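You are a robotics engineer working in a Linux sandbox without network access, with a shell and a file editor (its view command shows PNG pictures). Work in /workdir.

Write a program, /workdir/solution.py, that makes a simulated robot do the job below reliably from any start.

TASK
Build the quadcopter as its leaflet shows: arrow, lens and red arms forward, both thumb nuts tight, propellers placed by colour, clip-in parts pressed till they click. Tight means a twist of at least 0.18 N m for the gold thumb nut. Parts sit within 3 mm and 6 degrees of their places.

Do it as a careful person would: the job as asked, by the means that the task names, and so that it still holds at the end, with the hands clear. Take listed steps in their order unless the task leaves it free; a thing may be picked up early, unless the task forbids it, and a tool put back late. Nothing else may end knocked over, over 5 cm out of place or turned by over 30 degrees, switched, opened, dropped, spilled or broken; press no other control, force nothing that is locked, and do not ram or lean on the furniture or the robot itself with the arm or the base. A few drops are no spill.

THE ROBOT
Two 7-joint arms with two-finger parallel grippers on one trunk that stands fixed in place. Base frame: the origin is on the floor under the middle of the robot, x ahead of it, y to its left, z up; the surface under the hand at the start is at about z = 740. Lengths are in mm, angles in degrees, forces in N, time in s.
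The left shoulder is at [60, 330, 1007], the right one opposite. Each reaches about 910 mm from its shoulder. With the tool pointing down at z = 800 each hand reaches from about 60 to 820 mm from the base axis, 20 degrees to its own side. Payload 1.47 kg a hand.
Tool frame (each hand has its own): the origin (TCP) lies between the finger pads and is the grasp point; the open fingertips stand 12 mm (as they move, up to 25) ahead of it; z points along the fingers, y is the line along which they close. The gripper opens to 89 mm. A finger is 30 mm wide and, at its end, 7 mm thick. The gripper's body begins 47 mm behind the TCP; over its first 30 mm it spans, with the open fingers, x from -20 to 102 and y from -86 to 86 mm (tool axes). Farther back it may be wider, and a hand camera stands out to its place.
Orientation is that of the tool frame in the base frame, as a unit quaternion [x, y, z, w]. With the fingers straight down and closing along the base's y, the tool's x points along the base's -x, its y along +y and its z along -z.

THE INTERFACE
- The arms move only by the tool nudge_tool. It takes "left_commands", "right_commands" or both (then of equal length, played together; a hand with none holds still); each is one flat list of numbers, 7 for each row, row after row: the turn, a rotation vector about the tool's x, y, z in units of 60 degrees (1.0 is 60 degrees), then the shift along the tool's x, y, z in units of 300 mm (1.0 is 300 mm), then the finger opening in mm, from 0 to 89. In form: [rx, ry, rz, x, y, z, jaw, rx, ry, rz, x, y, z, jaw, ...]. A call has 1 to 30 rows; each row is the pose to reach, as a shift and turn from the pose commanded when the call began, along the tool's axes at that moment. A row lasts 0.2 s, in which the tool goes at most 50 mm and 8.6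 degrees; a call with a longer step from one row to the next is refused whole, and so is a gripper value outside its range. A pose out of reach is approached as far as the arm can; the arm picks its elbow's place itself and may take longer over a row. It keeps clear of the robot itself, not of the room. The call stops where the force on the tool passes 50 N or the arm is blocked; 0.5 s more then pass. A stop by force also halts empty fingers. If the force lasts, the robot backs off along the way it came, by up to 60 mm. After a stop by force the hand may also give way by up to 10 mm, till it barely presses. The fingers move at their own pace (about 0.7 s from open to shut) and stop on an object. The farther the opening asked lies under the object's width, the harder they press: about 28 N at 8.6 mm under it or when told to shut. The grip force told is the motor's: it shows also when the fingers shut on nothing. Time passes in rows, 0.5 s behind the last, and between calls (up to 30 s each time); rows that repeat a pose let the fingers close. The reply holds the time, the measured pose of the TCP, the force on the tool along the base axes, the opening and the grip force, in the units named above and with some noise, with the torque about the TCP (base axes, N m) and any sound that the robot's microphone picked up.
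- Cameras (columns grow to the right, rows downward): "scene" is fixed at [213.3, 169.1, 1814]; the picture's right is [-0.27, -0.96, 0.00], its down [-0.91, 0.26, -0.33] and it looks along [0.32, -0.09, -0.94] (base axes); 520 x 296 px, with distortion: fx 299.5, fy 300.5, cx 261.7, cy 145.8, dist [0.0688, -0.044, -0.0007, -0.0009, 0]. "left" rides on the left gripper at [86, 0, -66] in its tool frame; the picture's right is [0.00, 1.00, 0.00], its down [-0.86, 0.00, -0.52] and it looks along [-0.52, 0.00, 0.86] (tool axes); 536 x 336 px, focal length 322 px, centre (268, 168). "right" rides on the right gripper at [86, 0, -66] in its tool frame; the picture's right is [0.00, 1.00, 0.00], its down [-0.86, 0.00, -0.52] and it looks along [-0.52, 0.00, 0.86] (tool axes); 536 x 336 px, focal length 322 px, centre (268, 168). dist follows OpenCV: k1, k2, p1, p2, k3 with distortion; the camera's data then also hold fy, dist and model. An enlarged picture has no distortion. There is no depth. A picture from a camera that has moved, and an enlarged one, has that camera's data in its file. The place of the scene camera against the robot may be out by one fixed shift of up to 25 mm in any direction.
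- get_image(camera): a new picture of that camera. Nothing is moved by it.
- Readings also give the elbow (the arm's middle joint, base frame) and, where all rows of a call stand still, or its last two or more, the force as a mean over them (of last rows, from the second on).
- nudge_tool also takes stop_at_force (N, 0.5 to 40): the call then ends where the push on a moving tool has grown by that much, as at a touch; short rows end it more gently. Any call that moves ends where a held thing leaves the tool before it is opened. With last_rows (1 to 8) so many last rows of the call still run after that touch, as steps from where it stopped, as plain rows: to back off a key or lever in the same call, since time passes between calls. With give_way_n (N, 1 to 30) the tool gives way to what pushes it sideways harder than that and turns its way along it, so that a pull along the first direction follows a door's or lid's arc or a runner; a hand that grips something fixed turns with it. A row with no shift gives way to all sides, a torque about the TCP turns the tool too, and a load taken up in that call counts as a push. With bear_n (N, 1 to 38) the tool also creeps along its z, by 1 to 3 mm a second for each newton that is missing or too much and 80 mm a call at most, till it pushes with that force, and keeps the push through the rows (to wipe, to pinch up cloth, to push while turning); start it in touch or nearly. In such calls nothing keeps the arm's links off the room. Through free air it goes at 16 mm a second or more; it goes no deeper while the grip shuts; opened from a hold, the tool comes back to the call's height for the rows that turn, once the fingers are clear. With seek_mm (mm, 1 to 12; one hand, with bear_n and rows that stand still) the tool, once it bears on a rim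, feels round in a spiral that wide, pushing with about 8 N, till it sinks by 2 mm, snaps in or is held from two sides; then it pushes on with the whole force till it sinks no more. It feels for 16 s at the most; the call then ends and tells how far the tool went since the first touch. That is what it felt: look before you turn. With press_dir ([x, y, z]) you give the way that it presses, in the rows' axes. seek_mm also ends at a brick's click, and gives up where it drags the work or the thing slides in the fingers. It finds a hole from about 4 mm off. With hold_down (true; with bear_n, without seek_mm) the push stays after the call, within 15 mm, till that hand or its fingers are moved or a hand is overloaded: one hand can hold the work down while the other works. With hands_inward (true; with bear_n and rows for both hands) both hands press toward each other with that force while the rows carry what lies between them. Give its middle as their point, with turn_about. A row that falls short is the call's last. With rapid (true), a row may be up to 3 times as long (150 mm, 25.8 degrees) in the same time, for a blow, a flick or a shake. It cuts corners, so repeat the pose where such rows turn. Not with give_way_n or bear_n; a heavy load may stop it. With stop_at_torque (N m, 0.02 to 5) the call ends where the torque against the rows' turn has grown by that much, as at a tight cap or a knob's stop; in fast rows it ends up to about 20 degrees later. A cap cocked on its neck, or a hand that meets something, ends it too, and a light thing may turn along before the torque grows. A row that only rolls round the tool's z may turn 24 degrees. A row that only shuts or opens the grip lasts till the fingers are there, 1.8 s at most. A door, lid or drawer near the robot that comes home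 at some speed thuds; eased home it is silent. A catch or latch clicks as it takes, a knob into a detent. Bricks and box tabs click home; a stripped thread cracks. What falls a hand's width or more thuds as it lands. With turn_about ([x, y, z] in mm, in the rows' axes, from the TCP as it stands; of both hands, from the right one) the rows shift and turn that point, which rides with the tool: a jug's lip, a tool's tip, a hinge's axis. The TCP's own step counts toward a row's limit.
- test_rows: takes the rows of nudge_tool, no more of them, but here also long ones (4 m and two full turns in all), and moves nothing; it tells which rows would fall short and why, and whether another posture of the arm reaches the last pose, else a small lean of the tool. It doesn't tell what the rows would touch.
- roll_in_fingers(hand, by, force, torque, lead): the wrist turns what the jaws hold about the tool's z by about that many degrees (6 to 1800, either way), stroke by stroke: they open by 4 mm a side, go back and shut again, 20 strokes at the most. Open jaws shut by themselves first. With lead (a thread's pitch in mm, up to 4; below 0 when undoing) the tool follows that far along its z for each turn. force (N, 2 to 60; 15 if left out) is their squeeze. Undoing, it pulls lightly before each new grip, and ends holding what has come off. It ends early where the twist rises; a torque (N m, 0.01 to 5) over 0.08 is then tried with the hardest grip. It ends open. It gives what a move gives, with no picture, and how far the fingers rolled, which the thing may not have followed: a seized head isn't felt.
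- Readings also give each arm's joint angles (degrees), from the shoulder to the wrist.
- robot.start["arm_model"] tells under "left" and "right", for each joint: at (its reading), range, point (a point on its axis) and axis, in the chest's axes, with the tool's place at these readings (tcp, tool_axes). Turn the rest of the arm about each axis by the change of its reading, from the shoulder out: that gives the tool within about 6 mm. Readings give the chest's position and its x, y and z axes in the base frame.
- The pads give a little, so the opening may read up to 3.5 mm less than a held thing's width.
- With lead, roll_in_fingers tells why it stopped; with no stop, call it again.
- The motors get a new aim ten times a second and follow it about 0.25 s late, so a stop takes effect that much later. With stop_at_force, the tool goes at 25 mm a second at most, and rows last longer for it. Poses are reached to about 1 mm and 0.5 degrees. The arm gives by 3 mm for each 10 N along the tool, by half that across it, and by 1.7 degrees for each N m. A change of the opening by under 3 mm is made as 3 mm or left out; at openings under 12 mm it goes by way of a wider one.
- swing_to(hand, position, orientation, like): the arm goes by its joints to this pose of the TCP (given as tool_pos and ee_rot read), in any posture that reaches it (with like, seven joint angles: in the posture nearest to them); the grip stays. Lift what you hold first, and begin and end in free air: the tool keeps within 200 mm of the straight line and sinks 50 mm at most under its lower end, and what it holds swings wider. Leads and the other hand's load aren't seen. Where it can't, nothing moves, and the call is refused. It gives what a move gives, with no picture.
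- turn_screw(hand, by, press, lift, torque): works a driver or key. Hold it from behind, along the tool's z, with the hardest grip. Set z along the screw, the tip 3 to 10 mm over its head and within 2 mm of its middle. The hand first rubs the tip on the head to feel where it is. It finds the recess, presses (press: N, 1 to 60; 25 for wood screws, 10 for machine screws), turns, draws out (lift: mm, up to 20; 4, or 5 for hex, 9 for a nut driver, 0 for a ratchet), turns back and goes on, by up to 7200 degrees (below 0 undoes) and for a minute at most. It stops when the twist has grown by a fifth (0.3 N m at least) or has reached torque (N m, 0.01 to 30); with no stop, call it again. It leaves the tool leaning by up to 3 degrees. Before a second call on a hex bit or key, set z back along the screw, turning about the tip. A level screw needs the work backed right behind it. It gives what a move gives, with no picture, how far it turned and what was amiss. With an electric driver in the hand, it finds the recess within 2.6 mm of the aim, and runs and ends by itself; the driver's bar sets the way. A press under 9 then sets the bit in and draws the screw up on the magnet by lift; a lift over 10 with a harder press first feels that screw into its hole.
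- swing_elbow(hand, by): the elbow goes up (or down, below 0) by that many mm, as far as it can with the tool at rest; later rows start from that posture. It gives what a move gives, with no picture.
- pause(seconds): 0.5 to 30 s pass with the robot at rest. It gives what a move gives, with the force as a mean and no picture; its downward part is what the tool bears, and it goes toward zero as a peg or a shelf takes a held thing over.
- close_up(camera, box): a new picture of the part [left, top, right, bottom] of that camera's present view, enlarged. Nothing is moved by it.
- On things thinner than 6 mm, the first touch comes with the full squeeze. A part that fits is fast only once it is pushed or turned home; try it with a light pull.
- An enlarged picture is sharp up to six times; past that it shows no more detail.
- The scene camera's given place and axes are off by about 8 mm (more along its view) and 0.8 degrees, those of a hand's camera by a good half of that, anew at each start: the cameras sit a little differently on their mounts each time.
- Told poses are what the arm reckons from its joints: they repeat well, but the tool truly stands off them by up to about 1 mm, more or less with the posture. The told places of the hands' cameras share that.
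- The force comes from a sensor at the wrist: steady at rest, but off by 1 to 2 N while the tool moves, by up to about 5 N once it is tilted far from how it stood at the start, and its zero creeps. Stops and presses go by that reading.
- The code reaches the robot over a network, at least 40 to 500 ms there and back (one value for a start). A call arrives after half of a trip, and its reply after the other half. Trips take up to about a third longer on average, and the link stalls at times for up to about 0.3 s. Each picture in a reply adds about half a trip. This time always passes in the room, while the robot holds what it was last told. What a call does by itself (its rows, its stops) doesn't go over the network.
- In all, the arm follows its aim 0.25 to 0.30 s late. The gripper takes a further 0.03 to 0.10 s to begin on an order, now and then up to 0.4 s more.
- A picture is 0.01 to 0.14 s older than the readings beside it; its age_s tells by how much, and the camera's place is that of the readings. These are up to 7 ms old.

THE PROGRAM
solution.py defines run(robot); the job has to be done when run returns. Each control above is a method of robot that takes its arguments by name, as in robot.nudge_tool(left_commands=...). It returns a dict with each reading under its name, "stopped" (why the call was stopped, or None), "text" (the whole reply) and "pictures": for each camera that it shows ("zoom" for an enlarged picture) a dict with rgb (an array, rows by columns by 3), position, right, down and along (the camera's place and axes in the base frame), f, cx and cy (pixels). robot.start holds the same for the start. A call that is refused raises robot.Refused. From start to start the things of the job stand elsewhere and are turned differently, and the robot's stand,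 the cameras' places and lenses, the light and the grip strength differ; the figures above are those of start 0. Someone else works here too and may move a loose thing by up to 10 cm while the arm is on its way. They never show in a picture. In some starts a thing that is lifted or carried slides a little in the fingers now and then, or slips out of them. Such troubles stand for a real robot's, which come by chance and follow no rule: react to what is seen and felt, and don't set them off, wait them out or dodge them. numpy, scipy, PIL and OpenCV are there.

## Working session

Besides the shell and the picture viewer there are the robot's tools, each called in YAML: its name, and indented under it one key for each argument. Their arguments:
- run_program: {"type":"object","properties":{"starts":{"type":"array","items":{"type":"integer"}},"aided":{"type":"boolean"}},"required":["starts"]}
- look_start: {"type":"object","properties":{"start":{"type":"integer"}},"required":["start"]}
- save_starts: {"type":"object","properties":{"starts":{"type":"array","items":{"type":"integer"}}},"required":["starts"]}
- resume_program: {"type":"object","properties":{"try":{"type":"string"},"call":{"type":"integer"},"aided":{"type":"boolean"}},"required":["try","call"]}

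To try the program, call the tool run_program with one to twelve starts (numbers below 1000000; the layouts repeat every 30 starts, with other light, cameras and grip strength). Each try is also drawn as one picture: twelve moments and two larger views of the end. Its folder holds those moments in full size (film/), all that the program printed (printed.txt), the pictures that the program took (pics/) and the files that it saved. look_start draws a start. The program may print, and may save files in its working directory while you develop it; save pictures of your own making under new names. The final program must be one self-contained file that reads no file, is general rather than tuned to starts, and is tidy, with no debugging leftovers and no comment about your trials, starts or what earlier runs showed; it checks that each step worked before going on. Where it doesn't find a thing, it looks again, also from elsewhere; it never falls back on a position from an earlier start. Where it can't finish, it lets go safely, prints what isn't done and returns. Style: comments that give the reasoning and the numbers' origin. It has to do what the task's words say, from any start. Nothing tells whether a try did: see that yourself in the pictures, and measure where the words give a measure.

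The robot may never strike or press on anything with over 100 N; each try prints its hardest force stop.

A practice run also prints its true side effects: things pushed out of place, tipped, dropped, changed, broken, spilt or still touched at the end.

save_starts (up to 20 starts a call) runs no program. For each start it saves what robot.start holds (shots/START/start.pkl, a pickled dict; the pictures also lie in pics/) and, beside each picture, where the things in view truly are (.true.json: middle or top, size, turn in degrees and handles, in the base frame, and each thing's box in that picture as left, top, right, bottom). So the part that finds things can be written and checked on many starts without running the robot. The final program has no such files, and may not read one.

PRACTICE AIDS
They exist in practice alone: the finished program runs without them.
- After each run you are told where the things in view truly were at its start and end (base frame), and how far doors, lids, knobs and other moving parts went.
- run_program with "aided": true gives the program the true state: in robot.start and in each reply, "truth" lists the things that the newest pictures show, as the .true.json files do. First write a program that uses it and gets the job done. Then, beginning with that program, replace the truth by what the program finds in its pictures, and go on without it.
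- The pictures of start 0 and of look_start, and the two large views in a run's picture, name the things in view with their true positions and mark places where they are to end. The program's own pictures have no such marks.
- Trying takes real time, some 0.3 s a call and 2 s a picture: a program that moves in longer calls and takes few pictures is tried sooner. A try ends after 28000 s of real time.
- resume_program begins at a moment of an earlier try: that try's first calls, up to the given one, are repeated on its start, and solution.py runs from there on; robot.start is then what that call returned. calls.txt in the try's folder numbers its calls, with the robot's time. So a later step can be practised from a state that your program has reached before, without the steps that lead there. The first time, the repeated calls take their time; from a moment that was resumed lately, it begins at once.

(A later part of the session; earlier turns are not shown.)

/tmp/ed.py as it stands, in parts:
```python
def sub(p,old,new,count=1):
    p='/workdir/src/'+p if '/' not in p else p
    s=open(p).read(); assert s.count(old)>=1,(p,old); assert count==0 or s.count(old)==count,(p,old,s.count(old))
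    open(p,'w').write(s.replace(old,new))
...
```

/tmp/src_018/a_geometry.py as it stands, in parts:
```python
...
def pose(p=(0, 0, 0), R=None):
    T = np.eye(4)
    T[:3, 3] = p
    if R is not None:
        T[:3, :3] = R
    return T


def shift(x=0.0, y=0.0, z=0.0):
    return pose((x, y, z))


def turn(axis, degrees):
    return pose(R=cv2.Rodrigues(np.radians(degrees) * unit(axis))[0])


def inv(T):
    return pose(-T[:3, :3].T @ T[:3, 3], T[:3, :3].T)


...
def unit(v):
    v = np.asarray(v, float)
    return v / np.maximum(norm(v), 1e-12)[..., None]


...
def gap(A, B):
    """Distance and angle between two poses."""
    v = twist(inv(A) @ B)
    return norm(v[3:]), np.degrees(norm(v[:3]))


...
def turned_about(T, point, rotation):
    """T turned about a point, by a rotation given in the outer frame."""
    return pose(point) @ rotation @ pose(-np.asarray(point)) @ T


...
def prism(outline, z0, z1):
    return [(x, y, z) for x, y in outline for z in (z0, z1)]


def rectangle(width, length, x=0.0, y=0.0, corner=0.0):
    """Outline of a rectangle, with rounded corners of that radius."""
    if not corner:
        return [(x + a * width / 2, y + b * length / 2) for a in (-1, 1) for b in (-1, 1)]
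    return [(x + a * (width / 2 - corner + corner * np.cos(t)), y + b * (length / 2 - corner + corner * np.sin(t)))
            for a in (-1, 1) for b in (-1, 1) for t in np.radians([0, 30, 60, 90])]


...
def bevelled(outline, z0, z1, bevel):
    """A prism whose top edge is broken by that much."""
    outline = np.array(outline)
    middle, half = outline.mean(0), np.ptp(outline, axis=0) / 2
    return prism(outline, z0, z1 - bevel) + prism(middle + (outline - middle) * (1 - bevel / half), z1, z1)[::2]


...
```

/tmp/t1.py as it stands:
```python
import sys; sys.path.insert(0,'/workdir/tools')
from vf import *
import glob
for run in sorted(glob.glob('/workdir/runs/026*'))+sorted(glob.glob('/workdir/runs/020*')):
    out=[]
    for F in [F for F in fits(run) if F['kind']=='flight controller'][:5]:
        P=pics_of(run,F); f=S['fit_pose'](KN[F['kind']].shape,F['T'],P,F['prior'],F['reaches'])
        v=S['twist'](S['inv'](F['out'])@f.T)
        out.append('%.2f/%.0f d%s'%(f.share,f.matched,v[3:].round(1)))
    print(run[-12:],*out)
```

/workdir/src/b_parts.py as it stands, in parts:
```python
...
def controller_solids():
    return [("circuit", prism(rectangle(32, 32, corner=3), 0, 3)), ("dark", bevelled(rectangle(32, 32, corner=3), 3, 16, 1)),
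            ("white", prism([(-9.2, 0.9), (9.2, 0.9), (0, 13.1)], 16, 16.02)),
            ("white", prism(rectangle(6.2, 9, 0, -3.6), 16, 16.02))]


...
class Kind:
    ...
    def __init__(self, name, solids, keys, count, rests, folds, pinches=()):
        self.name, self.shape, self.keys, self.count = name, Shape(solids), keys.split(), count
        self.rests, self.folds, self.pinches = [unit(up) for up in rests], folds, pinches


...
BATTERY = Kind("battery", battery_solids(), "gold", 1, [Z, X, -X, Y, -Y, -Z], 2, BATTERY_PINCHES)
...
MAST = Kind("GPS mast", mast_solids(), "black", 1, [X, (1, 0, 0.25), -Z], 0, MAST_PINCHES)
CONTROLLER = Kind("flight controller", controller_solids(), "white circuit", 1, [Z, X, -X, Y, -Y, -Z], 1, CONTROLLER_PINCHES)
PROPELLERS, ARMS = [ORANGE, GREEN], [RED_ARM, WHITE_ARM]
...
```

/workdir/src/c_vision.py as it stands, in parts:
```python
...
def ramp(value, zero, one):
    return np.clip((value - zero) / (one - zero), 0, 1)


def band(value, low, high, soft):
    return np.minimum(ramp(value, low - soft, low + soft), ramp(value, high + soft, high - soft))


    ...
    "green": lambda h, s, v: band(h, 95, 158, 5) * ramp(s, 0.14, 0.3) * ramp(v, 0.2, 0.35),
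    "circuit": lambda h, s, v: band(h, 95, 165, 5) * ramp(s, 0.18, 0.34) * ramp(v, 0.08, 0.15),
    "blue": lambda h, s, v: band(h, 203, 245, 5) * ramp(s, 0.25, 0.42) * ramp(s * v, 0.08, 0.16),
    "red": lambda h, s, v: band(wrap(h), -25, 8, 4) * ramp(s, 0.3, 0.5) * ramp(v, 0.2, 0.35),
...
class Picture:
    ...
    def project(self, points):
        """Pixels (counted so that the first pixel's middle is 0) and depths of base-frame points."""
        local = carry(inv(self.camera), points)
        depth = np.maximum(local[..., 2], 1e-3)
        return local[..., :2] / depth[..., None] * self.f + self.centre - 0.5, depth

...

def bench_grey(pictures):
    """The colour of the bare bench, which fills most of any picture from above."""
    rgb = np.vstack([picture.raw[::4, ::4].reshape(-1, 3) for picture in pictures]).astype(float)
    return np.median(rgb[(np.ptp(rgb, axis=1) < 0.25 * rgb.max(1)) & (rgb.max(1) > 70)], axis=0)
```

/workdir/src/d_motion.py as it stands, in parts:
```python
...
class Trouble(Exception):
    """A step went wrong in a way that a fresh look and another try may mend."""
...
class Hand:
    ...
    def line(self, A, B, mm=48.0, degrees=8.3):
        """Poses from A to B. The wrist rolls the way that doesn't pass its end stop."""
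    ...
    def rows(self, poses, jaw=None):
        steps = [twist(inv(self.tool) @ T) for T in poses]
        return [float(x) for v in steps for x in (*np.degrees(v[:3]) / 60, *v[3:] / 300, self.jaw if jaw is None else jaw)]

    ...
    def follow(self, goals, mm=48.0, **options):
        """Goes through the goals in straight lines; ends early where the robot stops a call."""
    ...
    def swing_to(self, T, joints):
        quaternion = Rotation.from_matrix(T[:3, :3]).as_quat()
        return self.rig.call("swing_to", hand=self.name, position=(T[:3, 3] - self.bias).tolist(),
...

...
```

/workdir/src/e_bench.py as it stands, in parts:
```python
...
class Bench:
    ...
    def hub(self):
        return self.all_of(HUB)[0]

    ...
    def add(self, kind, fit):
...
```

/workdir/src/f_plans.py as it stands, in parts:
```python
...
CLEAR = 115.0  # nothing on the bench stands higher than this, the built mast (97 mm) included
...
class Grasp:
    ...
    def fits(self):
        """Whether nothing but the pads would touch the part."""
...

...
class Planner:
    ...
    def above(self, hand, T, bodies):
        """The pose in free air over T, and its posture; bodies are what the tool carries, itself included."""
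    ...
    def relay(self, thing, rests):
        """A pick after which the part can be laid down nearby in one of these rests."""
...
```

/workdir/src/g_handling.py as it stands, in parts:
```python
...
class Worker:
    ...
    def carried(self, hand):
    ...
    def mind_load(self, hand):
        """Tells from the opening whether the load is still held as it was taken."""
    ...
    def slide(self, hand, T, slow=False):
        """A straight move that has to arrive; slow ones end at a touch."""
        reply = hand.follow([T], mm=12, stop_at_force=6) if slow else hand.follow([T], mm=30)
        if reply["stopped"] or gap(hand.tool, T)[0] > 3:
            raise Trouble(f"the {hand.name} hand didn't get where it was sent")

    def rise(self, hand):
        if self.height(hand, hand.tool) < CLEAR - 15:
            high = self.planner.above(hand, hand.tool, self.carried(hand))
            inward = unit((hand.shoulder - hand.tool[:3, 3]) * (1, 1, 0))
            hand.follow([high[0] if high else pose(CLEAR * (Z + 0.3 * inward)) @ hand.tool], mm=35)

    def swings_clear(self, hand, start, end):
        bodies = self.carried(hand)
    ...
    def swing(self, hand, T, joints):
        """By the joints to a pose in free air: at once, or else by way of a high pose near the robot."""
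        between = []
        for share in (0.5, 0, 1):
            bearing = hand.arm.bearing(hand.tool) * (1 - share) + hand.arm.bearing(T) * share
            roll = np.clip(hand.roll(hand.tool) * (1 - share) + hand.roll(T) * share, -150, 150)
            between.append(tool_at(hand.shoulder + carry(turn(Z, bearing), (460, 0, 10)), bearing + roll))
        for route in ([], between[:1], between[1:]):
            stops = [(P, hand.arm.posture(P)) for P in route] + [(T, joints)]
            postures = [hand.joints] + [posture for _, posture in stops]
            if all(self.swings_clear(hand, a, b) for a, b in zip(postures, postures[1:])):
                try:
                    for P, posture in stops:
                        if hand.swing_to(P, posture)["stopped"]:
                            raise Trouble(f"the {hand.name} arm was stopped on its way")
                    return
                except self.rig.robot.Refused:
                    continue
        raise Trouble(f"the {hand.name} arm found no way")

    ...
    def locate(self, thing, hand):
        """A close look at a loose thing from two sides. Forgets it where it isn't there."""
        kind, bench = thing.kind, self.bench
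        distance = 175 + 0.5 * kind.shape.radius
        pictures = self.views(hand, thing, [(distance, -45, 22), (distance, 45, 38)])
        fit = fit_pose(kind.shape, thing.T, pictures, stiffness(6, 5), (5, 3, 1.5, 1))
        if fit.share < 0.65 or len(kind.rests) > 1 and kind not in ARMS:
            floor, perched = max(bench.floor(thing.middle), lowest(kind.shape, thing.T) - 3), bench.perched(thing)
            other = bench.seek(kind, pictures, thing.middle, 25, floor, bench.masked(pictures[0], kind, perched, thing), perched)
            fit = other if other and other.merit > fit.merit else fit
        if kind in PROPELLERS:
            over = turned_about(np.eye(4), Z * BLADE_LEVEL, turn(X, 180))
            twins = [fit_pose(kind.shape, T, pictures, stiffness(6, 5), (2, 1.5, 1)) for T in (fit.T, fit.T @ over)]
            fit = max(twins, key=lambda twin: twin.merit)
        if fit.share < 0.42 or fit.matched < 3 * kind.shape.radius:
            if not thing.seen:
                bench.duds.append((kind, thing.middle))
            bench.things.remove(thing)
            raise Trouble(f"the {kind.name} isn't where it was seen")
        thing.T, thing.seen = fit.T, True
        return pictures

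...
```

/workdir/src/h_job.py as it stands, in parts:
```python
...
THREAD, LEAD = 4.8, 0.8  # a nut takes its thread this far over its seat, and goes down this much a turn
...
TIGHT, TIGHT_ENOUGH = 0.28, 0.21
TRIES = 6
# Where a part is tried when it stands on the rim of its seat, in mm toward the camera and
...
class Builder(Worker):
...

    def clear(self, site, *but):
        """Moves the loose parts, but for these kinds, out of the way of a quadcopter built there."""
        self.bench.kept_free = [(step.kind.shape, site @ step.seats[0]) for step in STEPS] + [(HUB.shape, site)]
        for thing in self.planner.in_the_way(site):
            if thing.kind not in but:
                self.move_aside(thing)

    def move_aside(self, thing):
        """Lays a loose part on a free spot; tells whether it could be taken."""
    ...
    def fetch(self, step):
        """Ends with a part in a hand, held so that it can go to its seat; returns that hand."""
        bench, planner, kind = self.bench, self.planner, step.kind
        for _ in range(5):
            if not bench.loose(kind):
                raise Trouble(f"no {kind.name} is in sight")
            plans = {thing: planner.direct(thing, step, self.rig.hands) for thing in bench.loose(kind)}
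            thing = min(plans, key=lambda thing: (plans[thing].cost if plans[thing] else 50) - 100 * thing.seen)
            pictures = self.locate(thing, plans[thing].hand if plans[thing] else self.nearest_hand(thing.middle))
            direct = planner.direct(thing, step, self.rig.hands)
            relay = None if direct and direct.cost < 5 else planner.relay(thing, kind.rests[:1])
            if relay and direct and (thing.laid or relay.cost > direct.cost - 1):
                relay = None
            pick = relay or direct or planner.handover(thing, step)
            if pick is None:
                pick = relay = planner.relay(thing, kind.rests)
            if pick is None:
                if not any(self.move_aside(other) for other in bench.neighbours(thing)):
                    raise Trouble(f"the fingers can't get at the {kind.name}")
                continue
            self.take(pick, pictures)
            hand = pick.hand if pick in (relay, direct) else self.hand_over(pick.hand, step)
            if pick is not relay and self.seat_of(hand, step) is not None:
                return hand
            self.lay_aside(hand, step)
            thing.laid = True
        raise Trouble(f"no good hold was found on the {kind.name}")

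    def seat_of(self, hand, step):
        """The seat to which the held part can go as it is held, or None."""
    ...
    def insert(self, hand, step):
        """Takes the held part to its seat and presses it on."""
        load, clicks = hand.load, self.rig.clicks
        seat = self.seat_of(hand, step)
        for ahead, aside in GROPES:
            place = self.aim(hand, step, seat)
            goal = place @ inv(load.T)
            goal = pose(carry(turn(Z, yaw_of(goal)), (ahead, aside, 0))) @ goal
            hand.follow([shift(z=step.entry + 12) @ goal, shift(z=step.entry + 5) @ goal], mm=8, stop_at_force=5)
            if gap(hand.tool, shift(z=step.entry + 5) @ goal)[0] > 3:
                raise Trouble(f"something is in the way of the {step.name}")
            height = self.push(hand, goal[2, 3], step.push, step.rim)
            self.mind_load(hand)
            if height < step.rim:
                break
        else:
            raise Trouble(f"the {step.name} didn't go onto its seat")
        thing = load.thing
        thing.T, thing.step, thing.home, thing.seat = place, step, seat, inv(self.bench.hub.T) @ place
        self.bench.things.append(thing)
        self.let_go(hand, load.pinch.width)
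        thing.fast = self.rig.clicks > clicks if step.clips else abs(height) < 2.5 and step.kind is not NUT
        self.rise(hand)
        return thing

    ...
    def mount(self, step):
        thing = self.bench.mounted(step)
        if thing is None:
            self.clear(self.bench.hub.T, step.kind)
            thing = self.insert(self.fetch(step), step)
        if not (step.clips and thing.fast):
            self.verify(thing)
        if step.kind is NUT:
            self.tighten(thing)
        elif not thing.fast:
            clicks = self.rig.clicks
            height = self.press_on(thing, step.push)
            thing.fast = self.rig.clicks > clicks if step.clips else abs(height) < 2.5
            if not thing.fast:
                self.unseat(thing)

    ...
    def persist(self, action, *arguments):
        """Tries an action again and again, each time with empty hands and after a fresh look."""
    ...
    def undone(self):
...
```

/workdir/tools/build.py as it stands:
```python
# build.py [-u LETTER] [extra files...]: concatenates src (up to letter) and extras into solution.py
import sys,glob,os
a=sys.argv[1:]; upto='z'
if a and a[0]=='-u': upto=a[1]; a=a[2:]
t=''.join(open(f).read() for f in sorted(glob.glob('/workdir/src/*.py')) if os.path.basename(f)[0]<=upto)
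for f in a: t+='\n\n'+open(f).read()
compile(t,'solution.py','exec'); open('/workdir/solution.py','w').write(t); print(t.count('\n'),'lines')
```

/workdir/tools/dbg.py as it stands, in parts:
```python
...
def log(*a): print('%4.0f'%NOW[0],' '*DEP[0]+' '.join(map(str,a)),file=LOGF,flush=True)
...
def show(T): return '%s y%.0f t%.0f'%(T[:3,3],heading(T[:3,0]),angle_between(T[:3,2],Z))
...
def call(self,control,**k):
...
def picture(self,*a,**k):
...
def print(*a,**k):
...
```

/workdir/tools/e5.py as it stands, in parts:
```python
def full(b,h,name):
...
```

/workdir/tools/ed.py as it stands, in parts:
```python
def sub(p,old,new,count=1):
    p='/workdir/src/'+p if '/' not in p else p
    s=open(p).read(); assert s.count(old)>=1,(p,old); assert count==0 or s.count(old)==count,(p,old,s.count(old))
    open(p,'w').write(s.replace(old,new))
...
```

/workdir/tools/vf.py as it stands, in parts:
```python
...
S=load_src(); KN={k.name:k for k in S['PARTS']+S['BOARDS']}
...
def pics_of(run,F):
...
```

View /workdir/view/m.png

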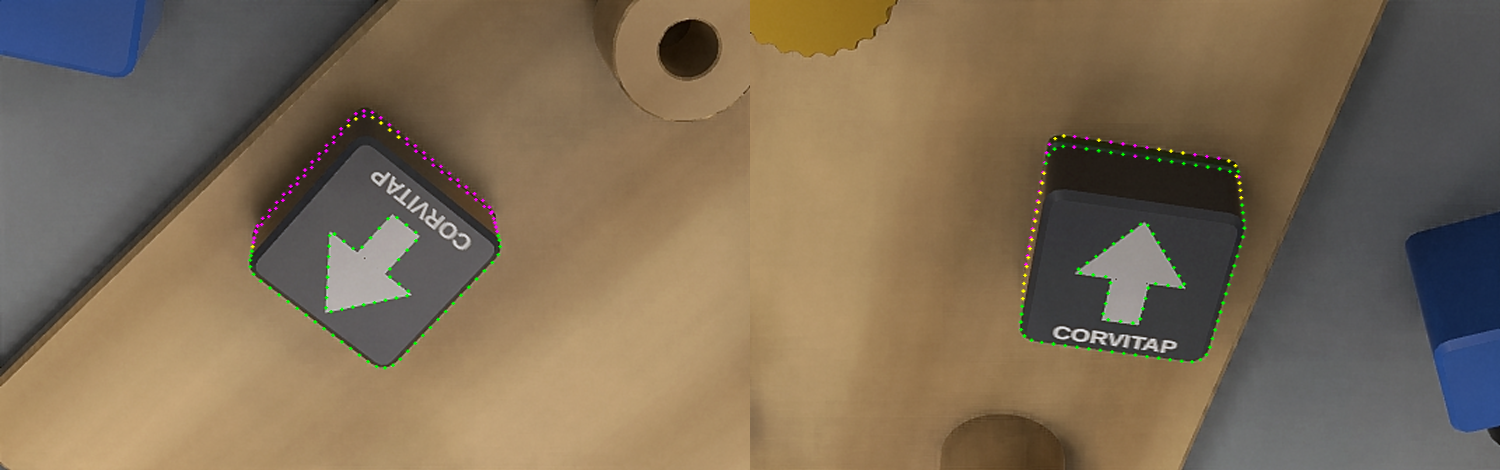

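```bash
cd /workdir && cat > /tmp/e.py <<'E'
import sys; sys.path.insert(0,'/workdir/tools')
from ed import *
B,C,E_,F,G,H=['/workdir/src/'+n for n in ('b_parts.py','c_vision.py','e_bench.py','f_plans.py','g_handling.py','h_job.py')]
sub(B,'''    return [("circuit", prism(rectangle(32, 32, corner=3), 0, 3)), ("dark", bevelled(rectangle(32, 32, corner=3), 3, 16, 1)),
''','''    return [("dark", bevelled(rectangle(32, 32, corner=3), 0, 16, 1)), ("green", prism(rectangle(32, 32, corner=3), -0.02, 0)),
''')
sub(B,'"white circuit"','"white green"')
sub(C,'''    "circuit": lambda h, s, v: band(h, 95, 165, 5) * ramp(s, 0.18, 0.34) * ramp(v, 0.08, 0.15),
''','')
E
python3 /tmp/e.py; python3 /tmp/t1.py | head -5
cat > /tmp/t2.py <<'E'
import sys; sys.path.insert(0,'/workdir/tools')
from vf import *
import glob
carry,sample=S['carry'],S['sample']
g=np.array([(x,y) for x in np.arange(-11,11.1,.5) for y in np.arange(-22,22.1,.5)])
for run in sorted(glob.glob('/workdir/runs/0[12]*')):
    if not os.path.exists(run+'/fits.pkl'): continue
    for F in [F for F in fits(run) if F['kind']=='battery' and len(F['pics'])==2 and F['reaches'][0]==5]:
        try: P=pics_of(run,F)
        except Exception as e: continue
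        out=[]
        for p in P:
            px=p.project(carry(F['out'],np.c_[g,np.full(len(g),26.2)]))[0]
            v=sample(p.hsv[2],px[None])[0]; out.append('%.3f %.3f v%.2f'%((v<.8*np.median(v)).mean(),(v<.7*np.median(v)).mean(),np.median(v)))
        print(run[-12:],*out,sep=' | ')
E
python3 /tmp/t2.py
```

```text
026_start155 0.90/339 d[0. 0. 0.] 1.00/191 d[0. 0. 0.] 0.93/531 d[0. 0. 0.] 1.00/136 d[0. 0. 0.] 0.98/94 d[0. 0. 0.]
026_start157 0.93/334 d[0. 0. 0.] 0.88/167 d[0. 0. 0.] 0.91/500 d[0. 0. 0.] 0.99/134 d[0. 0. 0.] 0.99/372 d[0. 0. 0.]
026_start164 0.94/364 d[0. 0. 0.] 1.00/189 d[0. 0. 0.] 0.81/464 d[0. 0. 0.] 1.00/128 d[0. 0. 0.] 1.00/92 d[0. 0. 0.]
026_start166 0.84/320 d[0. 0. 0.] 0.99/190 d[0. 0. 0.] 0.88/503 d[0. 0. 0.] 0.99/135 d[0. 0. 0.] 0.99/94 d[0. 0. 0.]
026_start168 0.99/354 d[0. 0. 0.] 0.99/186 d[0. 0. 0.] 0.98/535 d[0. 0. 0.] 0.76/97 d[0. 0. 0.]
/016_start24 | 0.164 0.113 v1.31 | 0.160 0.100 v1.53
/017_start60 | 0.158 0.085 v1.38 | 0.102 0.023 v1.63
/017_start62 | 0.180 0.134 v1.33 | 0.171 0.129 v1.51
/017_start69 | 0.171 0.127 v1.59 | 0.148 0.052 v1.56
018_start101 | 0.152 0.104 v1.47 | 0.147 0.058 v1.90
018_start102 | 0.182 0.140 v1.21 | 0.159 0.114 v1.44
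018_start115 | 0.160 0.121 v1.65 | 0.156 0.078 v1.41
/018_start92 | 0.177 0.134 v1.12 | 0.181 0.145 v1.41
/018_start92 | 0.178 0.135 v1.13 | 0.180 0.139 v1.39
/018_start93 | 0.183 0.128 v1.46 | 0.180 0.144 v1.29
/018_start97 | 0.188 0.147 v1.58 | 0.186 0.149 v1.40
020_start102 | 0.181 0.134 v1.28 | 0.160 0.115 v1.31
020_start102 | 0.163 0.128 v1.26 | 0.175 0.128 v1.58
020_start106 | 0.178 0.144 v1.41 | 0.174 0.147 v1.57
020_start106 | 0.174 0.144 v1.54 | 0.180 0.141 v1.49
020_start106 | 0.184 0.144 v1.47 | 0.179 0.148 v1.52
020_start106 | 0.182 0.144 v1.55 | 0.182 0.145 v1.53
020_start106 | 0.174 0.144 v1.45 | 0.183 0.144 v1.46
020_start106 | 0.185 0.143 v1.57 | 0.176 0.147 v1.55
020_start125 | 0.171 0.127 v1.50 | 0.167 0.134 v1.39
020_start138 | 0.161 0.091 v1.66 | 0.150 0.086 v1.53
023_start125 | 0.170 0.127 v1.39 | 0.164 0.130 v1.39
026_start155 | 0.168 0.118 v1.49 | 0.163 0.127 v1.49
026_start166 | 0.189 0.137 v1.49 | 0.178 0.145 v1.69
026_start166 | 0.189 0.138 v1.48 | 0.174 0.143 v1.55
026_start166 | 0.168 0.128 v1.28 | 0.172 0.133 v1.18
026_start175 | 0.161 0.131 v1.22 | 0.159 0.105 v1.33
026_start178 | 0.171 0.124 v1.50 | 0.159 0.107 v1.48
026_start179 | 0.176 0.123 v1.22 | 0.161 0.127 v1.54
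s/027_start9 | 0.174 0.134 v1.71 | 0.172 0.111 v1.72
s/027_start9 | 0.179 0.142 v1.41 | 0.188 0.122 v1.79
```

```bash
cd /workdir && cat > /tmp/e.py <<'E'
import sys; sys.path.insert(0,'/workdir/tools')
from ed import *
B,C,E_,F,G,H=['/workdir/src/'+n for n in ('b_parts.py','c_vision.py','e_bench.py','f_plans.py','g_handling.py','h_job.py')]
sub(C,'''def bench_grey(''','''def printed(centre, pictures):
    """Whether there is print on the 22 by 44 mm round a pose's origin; the battery's covers a sixth of that."""
    x, y = np.meshgrid(np.arange(-11, 11, 0.5), np.arange(-22, 22, 0.5))
    patches = [sample(picture.hsv[2], picture.project(carry(centre, np.dstack([x, y, 0 * x])))[0]) for picture in pictures]
    return any((patch < 0.85 * cv2.blur(patch, (15, 15))).mean() > 0.05 for patch in patches)


def bench_grey(''')
sub(C,'''    patches = [sample(picture.hsv[2], picture.project(carry(centre, np.dstack([x, y, 0 * x])))[0]) for picture in pictures]
    return any((patch < 0.85 * cv2.blur(patch, (15, 15))).mean() > 0.05 for patch in patches)''','''    faces = [sample(picture.hsv[2], picture.project(carry(centre, np.dstack([x, y, 0 * x])))[0]) for picture in pictures]
    return any((face < 0.85 * cv2.blur(face, (15, 15))).mean() > 0.05 for face in faces)''')
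sub(G,'''        if fit.share < 0.42 or fit.matched''','''        if kind is BATTERY and abs(fit.T[2, 2]) > 0.7:
            # Only its label tells its top from its underside.
            over = turned_about(np.eye(4), kind.shape.middle, turn(Y, 180))
            upright = fit.T if fit.T[2, 2] > 0 else fit.T @ over
            fit.T = upright if printed(upright @ shift(z=kind.shape.high[2]), pictures) else upright @ over
        if fit.share < 0.42 or fit.matched''')
sub(G,'''                        if hand.swing_to(P, posture)["stopped"]:
''','''                        if hand.swing_to(P, posture)["stopped"]:
                            self.mind_load(hand)
''')
sub(G,'''            hand.follow([high[0] if high else pose(CLEAR * (Z + 0.3 * inward)) @ hand.tool], mm=35)
''','''            hand.follow([high[0] if high else pose(CLEAR * (Z + 0.3 * inward)) @ hand.tool], mm=35)
            self.mind_load(hand)
''')
sub(G,'''        if reply["stopped"] or gap(hand.tool, T)[0] > 3:
''','''        self.mind_load(hand)
        if reply["stopped"] or gap(hand.tool, T)[0] > 3:
''')
sub(H,'''    def clear(self, site, *but):
        """Moves the loose parts, but for these kinds, out of the way of a quadcopter built there."""''','''    def clear(self, site):
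        """Moves the loose parts out of the way of a quadcopter built there."""''')
sub(H,'''            if thing.kind not in but:
                self.move_aside(thing)
''','''            self.move_aside(thing)
''')
sub(H,"self.clear(self.bench.hub.T, step.kind)","self.clear(self.bench.hub.T)")
sub(H,'''            if pick is None:
                pick = relay = planner.relay(thing, kind.rests)
''','''            rest = np.argmax(kind.rests @ thing.T[2, :3])
            if pick is None:
                # It may at least be brought to a better rest, or to a better place.
                pick = relay = rest > 1 and planner.relay(thing, kind.rests[:rest]) or planner.relay(thing, kind.rests)
''')
sub(H,'''            if pick is not relay and self.seat_of(hand, step) is not None:
''','''            # Which way an arrow or a label faces is sure only once it has been seen from above.
            sure = rest == 0 or kind not in (CONTROLLER, BATTERY)
            if sure and pick is not relay and self.seat_of(hand, step) is not None:
''')
sub(H,'''            if height < step.rim:
                break
''','''            if height < step.rim or self.rig.clicks > clicks:
                break
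''')
sub(H,"TRIES = 6","TRIES = 8")
sub(B,"[unit(up) for up in rests], folds","unit(rests), folds")
E
python3 /tmp/e.py; grep -n "rests" src/*.py | grep -v "^src/b_" | cut -c1-170
cat > /tmp/t2.py <<'E'
import sys; sys.path.insert(0,'/workdir/tools')
from vf import *
import glob
carry,sample=S['carry'],S['sample']
x, y = np.meshgrid(np.arange(-11, 11, 0.5), np.arange(-22, 22, 0.5))
out=[]
for run in sorted(glob.glob('/workdir/runs/0[12]*')):
    if not os.path.exists(run+'/fits.pkl'): continue
    for F in [F for F in fits(run) if F['kind']=='battery' and len(F['pics'])==2 and F['reaches'][0]==5]:
        try: P=pics_of(run,F)
        except Exception as e: continue
        faces=[sample(p.hsv[2], p.project(carry(F['out']@S['shift'](z=26.2), np.dstack([x, y, 0 * x])))[0]) for p in P]
        out.append('%.2f %.2f'%tuple((f < 0.85 * cv2.blur(f, (15, 15))).mean() for f in faces))
print(*out,sep=' | ')
E
python3 /tmp/t2.py
```

```text
src/c_vision.py:267:    """The pose of a part that rests on the floor with its middle over (x, y)."""
src/c_vision.py:274:def match_coarse(kind, picture, spot, radius, floor, hidden, rests):
src/c_vision.py:275:    """Tries a kind in all its rests and headings within radius of a spot.
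src/c_vision.py:295:    for number, up in enumerate(rests):
src/c_vision.py:322:def recognise(kind, pictures, spot, radius, floor, hidden, rests):
src/c_vision.py:324:    tries = match_coarse(kind, pictures[0], spot, radius, floor, hidden, rests)
src/e_bench.py:129:        fits = [recognise(kind, pictures, place, radius, height, hidden, kind.rests) for place, height in places]
src/f_plans.py:195:    def rest_for(self, hand, thing, tool, width, rests, step=None):
src/f_plans.py:198:        for number, up in enumerate(rests):
src/f_plans.py:223:    def relay(self, thing, rests):
src/f_plans.py:224:        """A pick after which the part can be laid down nearby in one of these rests."""
src/f_plans.py:228:            lean = np.min([lean_of(swing(up, Z) @ local) for up in rests], axis=0)
src/f_plans.py:231:                if self.rest_for(pick.hand, thing, pick.grasp.T, pick.grasp.pinch.width, rests) is not None:
src/f_plans.py:243:        rest = lying(kind, kind.rests[0], 0, 0, 0, 0) @ local
src/g_handling.py:161:        if fit.share < 0.65 or len(kind.rests) > 1 and kind not in ARMS:
src/g_handling.py:279:        # If the part can't be laid in any of its rests, it is set down as it hangs from the fingers.
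src/g_handling.py:280:        for rests in (load.thing.kind.rests, [-tool[:3, 2]]):
src/g_handling.py:281:            T = self.planner.rest_for(hand, load.thing, tool, load.pinch.width, rests, step)
src/h_job.py:109:        pick = self.planner.relay(thing, thing.kind.rests)
src/h_job.py:147:            relay = None if direct and direct.cost < 5 else planner.relay(thing, kind.rests[:1])
src/h_job.py:151:            rest = np.argmax(kind.rests @ thing.T[2, :3])
src/h_job.py:154:                pick = relay = rest > 1 and planner.relay(thing, kind.rests[:rest]) or planner.relay(thing, kind.rests)
0.14 0.14 | 0.13 0.08 | 0.16 0.16 | 0.16 0.13 | 0.14 0.13 | 0.16 0.15 | 0.14 0.14 | 0.16 0.17 | 0.15 0.16 | 0.16 0.16 | 0.17 0.17 | 0.15 0.15 | 0.15 0.16 | 0.16 0.15 | 0.16 0.15 | 0.16 0.16 | 0.16 0.16 | 0.15 0.16 | 0.16 0.16 | 0.16 0.16 | 0.15 0.14 | 0.16 0.16 | 0.15 0.15 | 0.16 0.16 | 0.16 0.16 | 0.16 0.16 | 0.15 0.15 | 0.15 0.14 | 0.15 0.15 | 0.16 0.14 | 0.17 0.16
```

```bash
cd /workdir && cat > tools/drop.py <<'E'
# practice harness: lets go of every part once in mid-air
DROPPED=set(); TRIES=5
_insert=Builder.insert
def insert(self,hand,step):
    if step not in DROPPED:
        DROPPED.add(step)
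        rng=np.random.default_rng(int(abs(hand.tool[:3,3]).sum()*100))
        over=self.bench.hub.T@self.seat_of(hand,step)@inv(hand.load.T)
        high=self.planner.above(hand,over,self.carried(hand))[0]
        poses=[T for T in hand.line(hand.tool,high,mm=40)][:30]
        poses=list(itertools.takewhile(lambda T:gap(hand.tool,T)[1]<160,poses))
        n=int(len(poses)*rng.uniform(0,.75))
        self.rig.call('nudge_tool',**{hand.name+'_commands':hand.rows(poses[:n])+hand.rows(poses[n:n+3],89)})
        log('DROP',step.name,show(hand.tool)); hand.load=None; hand.jaw=89.0
        raise Trouble('dropped '+step.name)
    return _insert(self,hand,step)
Builder.insert=insert
def tighten(self,nut): nut.fast=True; nut.T=shift(z=THREAD)@nut.T; nut.seat=inv(self.bench.hub.T)@nut.T
Builder.tighten=tighten
def go_on(self,going=True):
    for step in self.undone():
        if not self.persist(self.mount,step): print('FAILED',step.name)
    self.ready=False; self.persist(self.stand_back); return self.undone()
Builder.go_on=go_on
E
python3 tools/lint.py; python3 tools/build.py tools/dbg.py tools/drop.py
```

```text
undefined __builtins__ in print
unused ['PICS', 'os', 'restore', 'run']
2509 lines
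```

run_program:
  starts: [181,184,186,188]

```text
start 181: the program ran to its end; ended at 2674 s after 1583 calls; force stops 0; side effects: none; picture: runs/028_start181/film.png
truly, at the start (base frame, mm): quadcopter hub plate middle [576.0, -80.0, 764.0], turned -178.0 degrees; red motor arm middle [444.0, 153.0, 779.0], turned 106.0 degrees; red motor arm middle [552.0, 183.0, 779.0], turned 106.0 degrees; white motor arm middle [498.0, 168.0, 779.0], turned 106.0 degrees; white motor arm middle [606.0, 198.0, 779.0], turned 106.0 degrees; top plate middle [682.0, 319.0, 754.0], turned -88.0 degrees; orange push-on propeller middle [507.0, -375.0, 761.0], turned 0.0 degrees; green push-on propeller middle [607.0, -375.0, 761.0], turned 0.0 degrees; orange push-on propeller middle [686.0, -266.0, 747.0], turned -95.0 degrees; green push-on propeller middle [554.0, -331.0, 757.0], turned -180.0 degrees; flight controller middle [407.0, -44.0, 748.0], turned -32.0 degrees; gold thumb nut middle [712.0, -377.0, 759.0], turned 90.0 degrees; gold thumb nut middle [712.0, -435.0, 759.0], turned 90.0 degrees; clip-in battery middle [913.0, -321.0, 753.0], turned 35.0 degrees; nose camera middle [331.0, -325.0, 755.0], turned -61.0 degrees; gps mast middle [857.0, -472.0, 762.0], turned -167.0 degrees
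truly, at the end (base frame, mm): quadcopter hub plate middle [400.0, -81.0, 764.0], turned -180.0 degrees; red motor arm middle [470.0, -148.0, 771.0], turned -45.0 degrees; red motor arm middle [559.0, -95.0, 754.0], turned -34.0 degrees; white motor arm middle [470.0, -9.0, 771.0], turned 45.0 degrees; white motor arm middle [331.0, -9.0, 771.0], turned 134.0 degrees; top plate middle [400.0, -79.0, 780.0], turned -180.0 degrees; orange push-on propeller middle [507.0, 28.0, 798.0], turned -135.0 degrees; green push-on propeller middle [295.0, 29.0, 798.0], turned 135.0 degrees; orange push-on propeller middle [686.0, -266.0, 747.0], turned -95.0 degrees; green push-on propeller middle [507.0, -185.0, 798.0], turned 135.0 degrees; flight controller middle [384.0, 191.0, 756.0], turned -83.0 degrees; gold thumb nut middle [400.0, -22.0, 793.0], turned -171.0 degrees; gold thumb nut middle [400.0, -134.0, 793.0], turned -170.0 degrees; clip-in battery middle [400.0, -79.0, 790.0], turned 0.0 degrees; nose camera middle [400.0, -173.0, 766.0], turned -180.0 degrees; gps mast middle [400.0, 9.0, 794.0], turned 3.0 degrees
100 Trouble: the flight controller no longer lies as it did.
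206 Trouble: dropped flight controller.
269 Trouble: the right arm found no way.
328 Trouble: the right arm found no way.
388 Trouble: the right arm found no way.
447 Trouble: the right arm found no way.
447 FAILED flight controller
471 Trouble: dropped front right arm.
559 Trouble: handing the red arm over went wrong.
567 Trouble: something lies where the red arm was to be put down.
640 Trouble: handing the red arm over went wrong.
646 Trouble: something lies where the red arm was to be put down.
646 FAILED front right arm
662 Trouble: the fingers didn't close on the red arm as they should.
714 Trouble: dropped front left arm.
926 Trouble: dropped rear left arm.
1008 Trouble: dropped rear right arm.
1110 Trouble: dropped top plate.
1222 Trouble: dropped front thumb nut.
1299 Trouble: dropped rear thumb nut.
1414 Trouble: dropped battery.
1538 Trouble: dropped GPS mast.
1571 Trouble: the GPS mast isn't where it was seen.
1600 Trouble: the GPS mast isn't where it was seen.
1692 Trouble: dropped nose camera.
1791 Trouble: dropped front right propeller.
1900 Trouble: the front right propeller isn't on its seat.
2017 Trouble: the front right propeller isn't on its seat.
2106 Trouble: the front right propeller isn't on its seat.
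2195 Trouble: the front right propeller isn't on its seat.
2195 FAILED front right propeller
2202 Trouble: the orange propeller isn't where it was seen.
2297 Trouble: dropped rear left propeller.
2448 Trouble: dropped front left propeller.
2581 Trouble: dropped rear right propeller.
2674 Not done: flight controller, front right arm, front right propeller.

start 184: the program ran to its end; ended at 2748 s after 1884 calls; force stops 1, the hardest at 50 N; side effects: quad arm rear left was dropped, not set down; quad arm front right was dropped, not set down; picture: runs/028_start184/film.png
truly, at the start (base frame, mm): quadcopter hub plate middle [650.0, 13.0, 764.0], turned -176.0 degrees; red motor arm middle [389.0, 340.0, 771.0], turned 6.0 degrees; red motor arm middle [584.0, 317.0, 779.0], turned 79.0 degrees; white motor arm middle [530.0, 328.0, 779.0], turned 79.0 degrees; white motor arm middle [639.0, 306.0, 779.0], turned 79.0 degrees; top plate middle [488.0, 104.0, 747.0], turned 78.0 degrees; orange push-on propeller middle [417.0, -355.0, 747.0], turned -150.0 degrees; green push-on propeller middle [645.0, -360.0, 761.0], turned -1.0 degrees; orange push-on propeller middle [695.0, -361.0, 761.0], turned -1.0 degrees; green push-on propeller middle [595.0, -359.0, 761.0], turned -1.0 degrees; flight controller middle [526.0, -22.0, 748.0], turned 112.0 degrees; gold thumb nut middle [745.0, -273.0, 759.0], turned -47.0 degrees; gold thumb nut middle [775.0, -448.0, 759.0], turned 18.0 degrees; clip-in battery middle [870.0, -339.0, 758.0], turned -163.0 degrees; nose camera middle [719.0, -129.0, 755.0], turned -4.0 degrees; gps mast middle [618.0, -177.0, 762.0], turned -50.0 degrees
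truly, at the end (base frame, mm): quadcopter hub plate middle [360.0, -109.0, 764.0], turned -174.0 degrees; red motor arm middle [434.0, -170.0, 771.0], turned -42.0 degrees; red motor arm middle [296.0, -180.0, 771.0], turned -132.0 degrees; white motor arm middle [328.0, -44.0, 765.0], turned 23.0 degrees; white motor arm middle [424.0, -32.0, 771.0], turned 48.0 degrees; top plate middle [360.0, -108.0, 784.0], turned 6.0 degrees; orange push-on propeller middle [417.0, -355.0, 747.0], turned -150.0 degrees; green push-on propeller middle [645.0, -360.0, 761.0], turned -1.0 degrees; orange push-on propeller middle [695.0, -361.0, 761.0], turned -1.0 degrees; green push-on propeller middle [595.0, -359.0, 761.0], turned -1.0 degrees; gold thumb nut middle [745.0, -273.0, 759.0], turned -47.0 degrees; gold thumb nut middle [775.0, -448.0, 759.0], turned 18.0 degrees; clip-in battery middle [870.0, -339.0, 758.0], turned -163.0 degrees; nose camera middle [719.0, -129.0, 755.0], turned -4.0 degrees; gps mast middle [618.0, -177.0, 762.0], turned -50.0 degrees; ball bearing middle [527.0, 570.0, 761.0], turned 90.0 degrees
ouble: the quadcopter comes up with the top plate.
1481 FAILED rear thumb nut
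1501 Trouble: the quadcopter comes up with the top plate.
1541 Trouble: the quadcopter comes up with the top plate.
1583 Trouble: the quadcopter comes up with the top plate.
1623 Trouble: the quadcopter comes up with the top plate.
1662 Trouble: the quadcopter comes up with the top plate.
1662 FAILED battery
1682 Trouble: the quadcopter comes up with the top plate.
1722 Trouble: the quadcopter comes up with the top plate.
1764 Trouble: the quadcopter comes up with the top plate.
1804 Trouble: the quadcopter comes up with the top plate.
1843 Trouble: the quadcopter comes up with the top plate.
1843 FAILED GPS mast
1863 Trouble: the quadcopter comes up with the top plate.
1902 Trouble: the quadcopter comes up with the top plate.
1941 Trouble: the quadcopter comes up with the top plate.
1984 Trouble: the quadcopter comes up with the top plate.
2024 Trouble: the quadcopter comes up with the top plate.
2024 FAILED nose camera
2044 Trouble: the quadcopter comes up with the top plate.
2085 Trouble: the quadcopter comes up with the top plate.
2127 Trouble: the quadcopter comes up with the top plate.
2167 Trouble: the quadcopter comes up with the top plate.
2205 Trouble: the quadcopter comes up with the top plate.
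2205 FAILED front right propeller
2225 Trouble: the quadcopter comes up with the top plate.
2263 Trouble: the quadcopter comes up with the top plate.
2304 Trouble: the quadcopter comes up with the top plate.
2341 Trouble: the quadcopter comes up with the top plate.
2382 Trouble: the quadcopter comes up with the top plate.
2382 FAILED rear left propeller
2400 Trouble: the quadcopter comes up with the top plate.
2439 Trouble: the quadcopter comes up with the top plate.
2478 Trouble: the quadcopter comes up with the top plate.
2520 Trouble: the quadcopter comes up with the top plate.
2563 Trouble: the quadcopter comes up with the top plate.
2563 FAILED front left propeller
2582 Trouble: the quadcopter comes up with the top plate.
2622 Trouble: the quadcopter comes up with the top plate.
2664 Trouble: the quadcopter comes up with the top plate.
2703 Trouble: the quadcopter comes up with the top plate.
2744 Trouble: the quadcopter comes up with the top plate.
2744 FAILED rear right propeller
2748 Not done: rear right arm, top plate, front thumb nut, rear thumb nut, battery, GPS mast, nose camera, front right propeller, rear left propeller, front left propeller, rear right propeller.

start 186: the program ran to its end; ended at 2676 s after 1760 calls; force stops 0; side effects: quad prop rear right is still touched; picture: runs/028_start186/film.png
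truly, at the start (base frame, mm): quadcopter hub plate middle [575.0, -48.0, 764.0], turned -165.0 degrees; red motor arm middle [422.0, 181.0, 779.0], turned 97.0 degrees; red motor arm middle [533.0, 195.0, 779.0], turned 97.0 degrees; white motor arm middle [574.0, 328.0, 770.0], turned 85.0 degrees; white motor arm middle [582.0, 174.0, 774.0], turned -83.0 degrees; top plate middle [695.0, 300.0, 757.0], turned -169.0 degrees; orange push-on propeller middle [471.0, -339.0, 749.0], turned -132.0 degrees; green push-on propeller middle [603.0, -202.0, 747.0], turned -100.0 degrees; orange push-on propeller middle [657.0, -325.0, 761.0], turned 0.0 degrees; green push-on propeller middle [557.0, -325.0, 761.0], turned 0.0 degrees; flight controller middle [344.0, -83.0, 748.0], turned 99.0 degrees; gold thumb nut middle [742.0, -250.0, 759.0], turned 34.0 degrees; gold thumb nut middle [712.0, -385.0, 759.0], turned 90.0 degrees; clip-in battery middle [704.0, -461.0, 753.0], turned -96.0 degrees; nose camera middle [730.0, -143.0, 755.0], turned -127.0 degrees; gps mast middle [908.0, -266.0, 762.0], turned 81.0 degrees
truly, at the end (base frame, mm): quadcopter hub plate middle [442.0, -60.0, 764.0], turned -164.0 degrees; red motor arm middle [395.0, -145.0, 771.0], turned -117.0 degrees; red motor arm middle [527.0, -106.0, 771.0], turned -30.0 degrees; white motor arm middle [596.0, 447.0, 764.0], turned 175.0 degrees; white motor arm middle [487.0, 29.0, 771.0], turned 62.0 degrees; top plate middle [441.0, -58.0, 780.0], turned -164.0 degrees; orange push-on propeller middle [371.0, -191.0, 798.0], turned -118.0 degrees; green push-on propeller middle [572.0, -132.0, 798.0], turned -30.0 degrees; orange push-on propeller middle [511.0, 75.0, 798.0], turned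 -118.0 degrees; green push-on propeller middle [334.0, 2.0, 865.0], turned -29.0 degrees; gold thumb nut middle [457.0, -112.0, 793.0], turned 38.0 degrees; gold thumb nut middle [425.0, -4.0, 793.0], turned 139.0 degrees; clip-in battery middle [441.0, -58.0, 789.0], turned 16.0 degrees; nose camera middle [468.0, -149.0, 766.0], turned -164.0 degrees; gps mast middle [416.0, 26.0, 794.0], turned -17.0 degrees; ball bearing middle [527.0, 570.0, 761.0], turned 90.0 degrees
172 Trouble: dropped flight controller.
259 Trouble: dropped front right arm.
303 Trouble: the quadcopter comes up with the red arm.
346 Trouble: the quadcopter comes up with the red arm.
467 Trouble: dropped front left arm.
547 Trouble: dropped rear left arm.
632 Trouble: handing the white arm over went wrong.
685 Trouble: a pose is out of the right hand's reach.
695 Trouble: something lies where the white arm was to be put down.
840 Trouble: the white arm slipped out of the fingers.
880 Trouble: the fingers didn't close on the white arm as they should.
920 Trouble: the fingers didn't close on the white arm as they should.
957 Trouble: the fingers didn't close on the white arm as they should.
992 Trouble: the fingers didn't close on the white arm as they should.
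992 FAILED rear right arm
1013 Trouble: the top plate slipped out of the fingers.
1056 Trouble: dropped top plate.
1154 Trouble: dropped front thumb nut.
1228 Trouble: dropped rear thumb nut.
1356 Trouble: dropped battery.
1422 Trouble: no battery is in sight.
1505 Trouble: the battery slipped out of the fingers.
1684 Trouble: the fingers didn't close on the GPS mast as they should.
1772 Trouble: the GPS mast has turned over between the fingers.
1778 Trouble: the GPS mast slipped out of the fingers.
1824 Trouble: dropped GPS mast.
1963 Trouble: dropped nose camera.
2039 Trouble: dropped front right propeller.
2146 Trouble: dropped rear left propeller.
2223 Trouble: dropped front left propeller.
2326 Trouble: dropped rear right propeller.
2428 Trouble: the rear right propeller isn't on its seat.
2509 Trouble: the rear right propeller isn't on its seat.
2572 Trouble: the green propeller no longer lies as it did.
2675 Trouble: the quadcopter isn't where it was.
2675 FAILED rear right propeller
2676 Trouble: there is no place to put the green propeller down.
2676 Trouble: there is no place to put the green propeller down.
2676 Trouble: there is no place to put the green propeller down.
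2676 Trouble: there is no place to put the green propeller down.
2676 Trouble: there is no place to put the green propeller down.
2676 Not done: rear right arm, rear right propeller.

start 188: the program ran to its end; ended at 2371 s after 1488 calls; force stops 0; side effects: none; picture: runs/028_start188/film.png
truly, at the start (base frame, mm): quadcopter hub plate middle [587.0, 9.0, 764.0], turned -101.0 degrees; red motor arm middle [406.0, 169.0, 766.0], turned 67.0 degrees; red motor arm middle [624.0, 280.0, 779.0], turned 90.0 degrees; white motor arm middle [518.0, 378.0, 766.0], turned -176.0 degrees; white motor arm middle [680.0, 280.0, 779.0], turned 90.0 degrees; top plate middle [803.0, 280.0, 763.0], turned 124.0 degrees; orange push-on propeller middle [523.0, -271.0, 756.0], turned 177.0 degrees; green push-on propeller middle [612.0, -337.0, 761.0], turned 0.0 degrees; orange push-on propeller middle [662.0, -337.0, 761.0], turned 0.0 degrees; green push-on propeller middle [562.0, -337.0, 761.0], turned 0.0 degrees; flight controller middle [424.0, -289.0, 748.0], turned 59.0 degrees; gold thumb nut middle [811.0, -296.0, 759.0], turned 22.0 degrees; gold thumb nut middle [791.0, -367.0, 759.0], turned 115.0 degrees; clip-in battery middle [525.0, -483.0, 753.0], turned -124.0 degrees; nose camera middle [611.0, -163.0, 755.0], turned 149.0 degrees; gps mast middle [715.0, -129.0, 762.0], turned -179.0 degrees
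truly, at the end (base frame, mm): quadcopter hub plate middle [381.0, -62.0, 764.0], turned -165.0 degrees; red motor arm middle [332.0, -145.0, 771.0], turned -119.0 degrees; red motor arm middle [467.0, -106.0, 771.0], turned -27.0 degrees; white motor arm middle [295.0, -11.0, 771.0], turned 150.0 degrees; white motor arm middle [427.0, 27.0, 771.0], turned 62.0 degrees; top plate middle [379.0, -60.0, 780.0], turned 15.0 degrees; orange push-on propeller middle [307.0, -191.0, 798.0], turned -120.0 degrees; green push-on propeller middle [513.0, -130.0, 798.0], turned 153.0 degrees; orange push-on propeller middle [451.0, 73.0, 798.0], turned 62.0 degrees; green push-on propeller middle [250.0, 16.0, 798.0], turned 151.0 degrees; flight controller middle [385.0, -423.0, 756.0], turned 108.0 degrees; gold thumb nut middle [395.0, -114.0, 793.0], turned 84.0 degrees; gold thumb nut middle [365.0, -6.0, 793.0], turned -52.0 degrees; clip-in battery middle [379.0, -60.0, 789.0], turned 15.0 degrees; nose camera middle [405.0, -152.0, 766.0], turned -165.0 degrees; gps mast middle [353.0, -371.0, 761.0], turned -111.0 degrees
129 Trouble: dropped flight controller.
161 Trouble: the flight controller isn't where it was seen.
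224 Trouble: no flight controller is in sight.
256 Trouble: the flight controller isn't where it was seen.
319 Trouble: no flight controller is in sight.
319 FAILED flight controller
342 Trouble: dropped front right arm.
525 Trouble: dropped front left arm.
658 Trouble: dropped rear left arm.
744 Trouble: dropped rear right arm.
844 Trouble: handing the white arm over went wrong.
959 Trouble: dropped top plate.
1078 Trouble: dropped front thumb nut.
1166 Trouble: something lies where the thumb nut was to be put down.
1222 Trouble: dropped rear thumb nut.
1413 Trouble: dropped battery.
1601 Trouble: the right hand didn't get where it was sent.
1637 Trouble: the right hand didn't get where it was sent.
1674 Trouble: the right hand didn't get where it was sent.
1710 Trouble: the right hand didn't get where it was sent.
1744 Trouble: the right hand didn't get where it was sent.
1744 FAILED GPS mast
1770 Trouble: dropped nose camera.
1900 Trouble: dropped front right propeller.
2030 Trouble: dropped rear left propeller.
2106 Trouble: dropped front left propeller.
2209 Trouble: dropped rear right propeller.
2371 Not done: flight controller, GPS mast.
```

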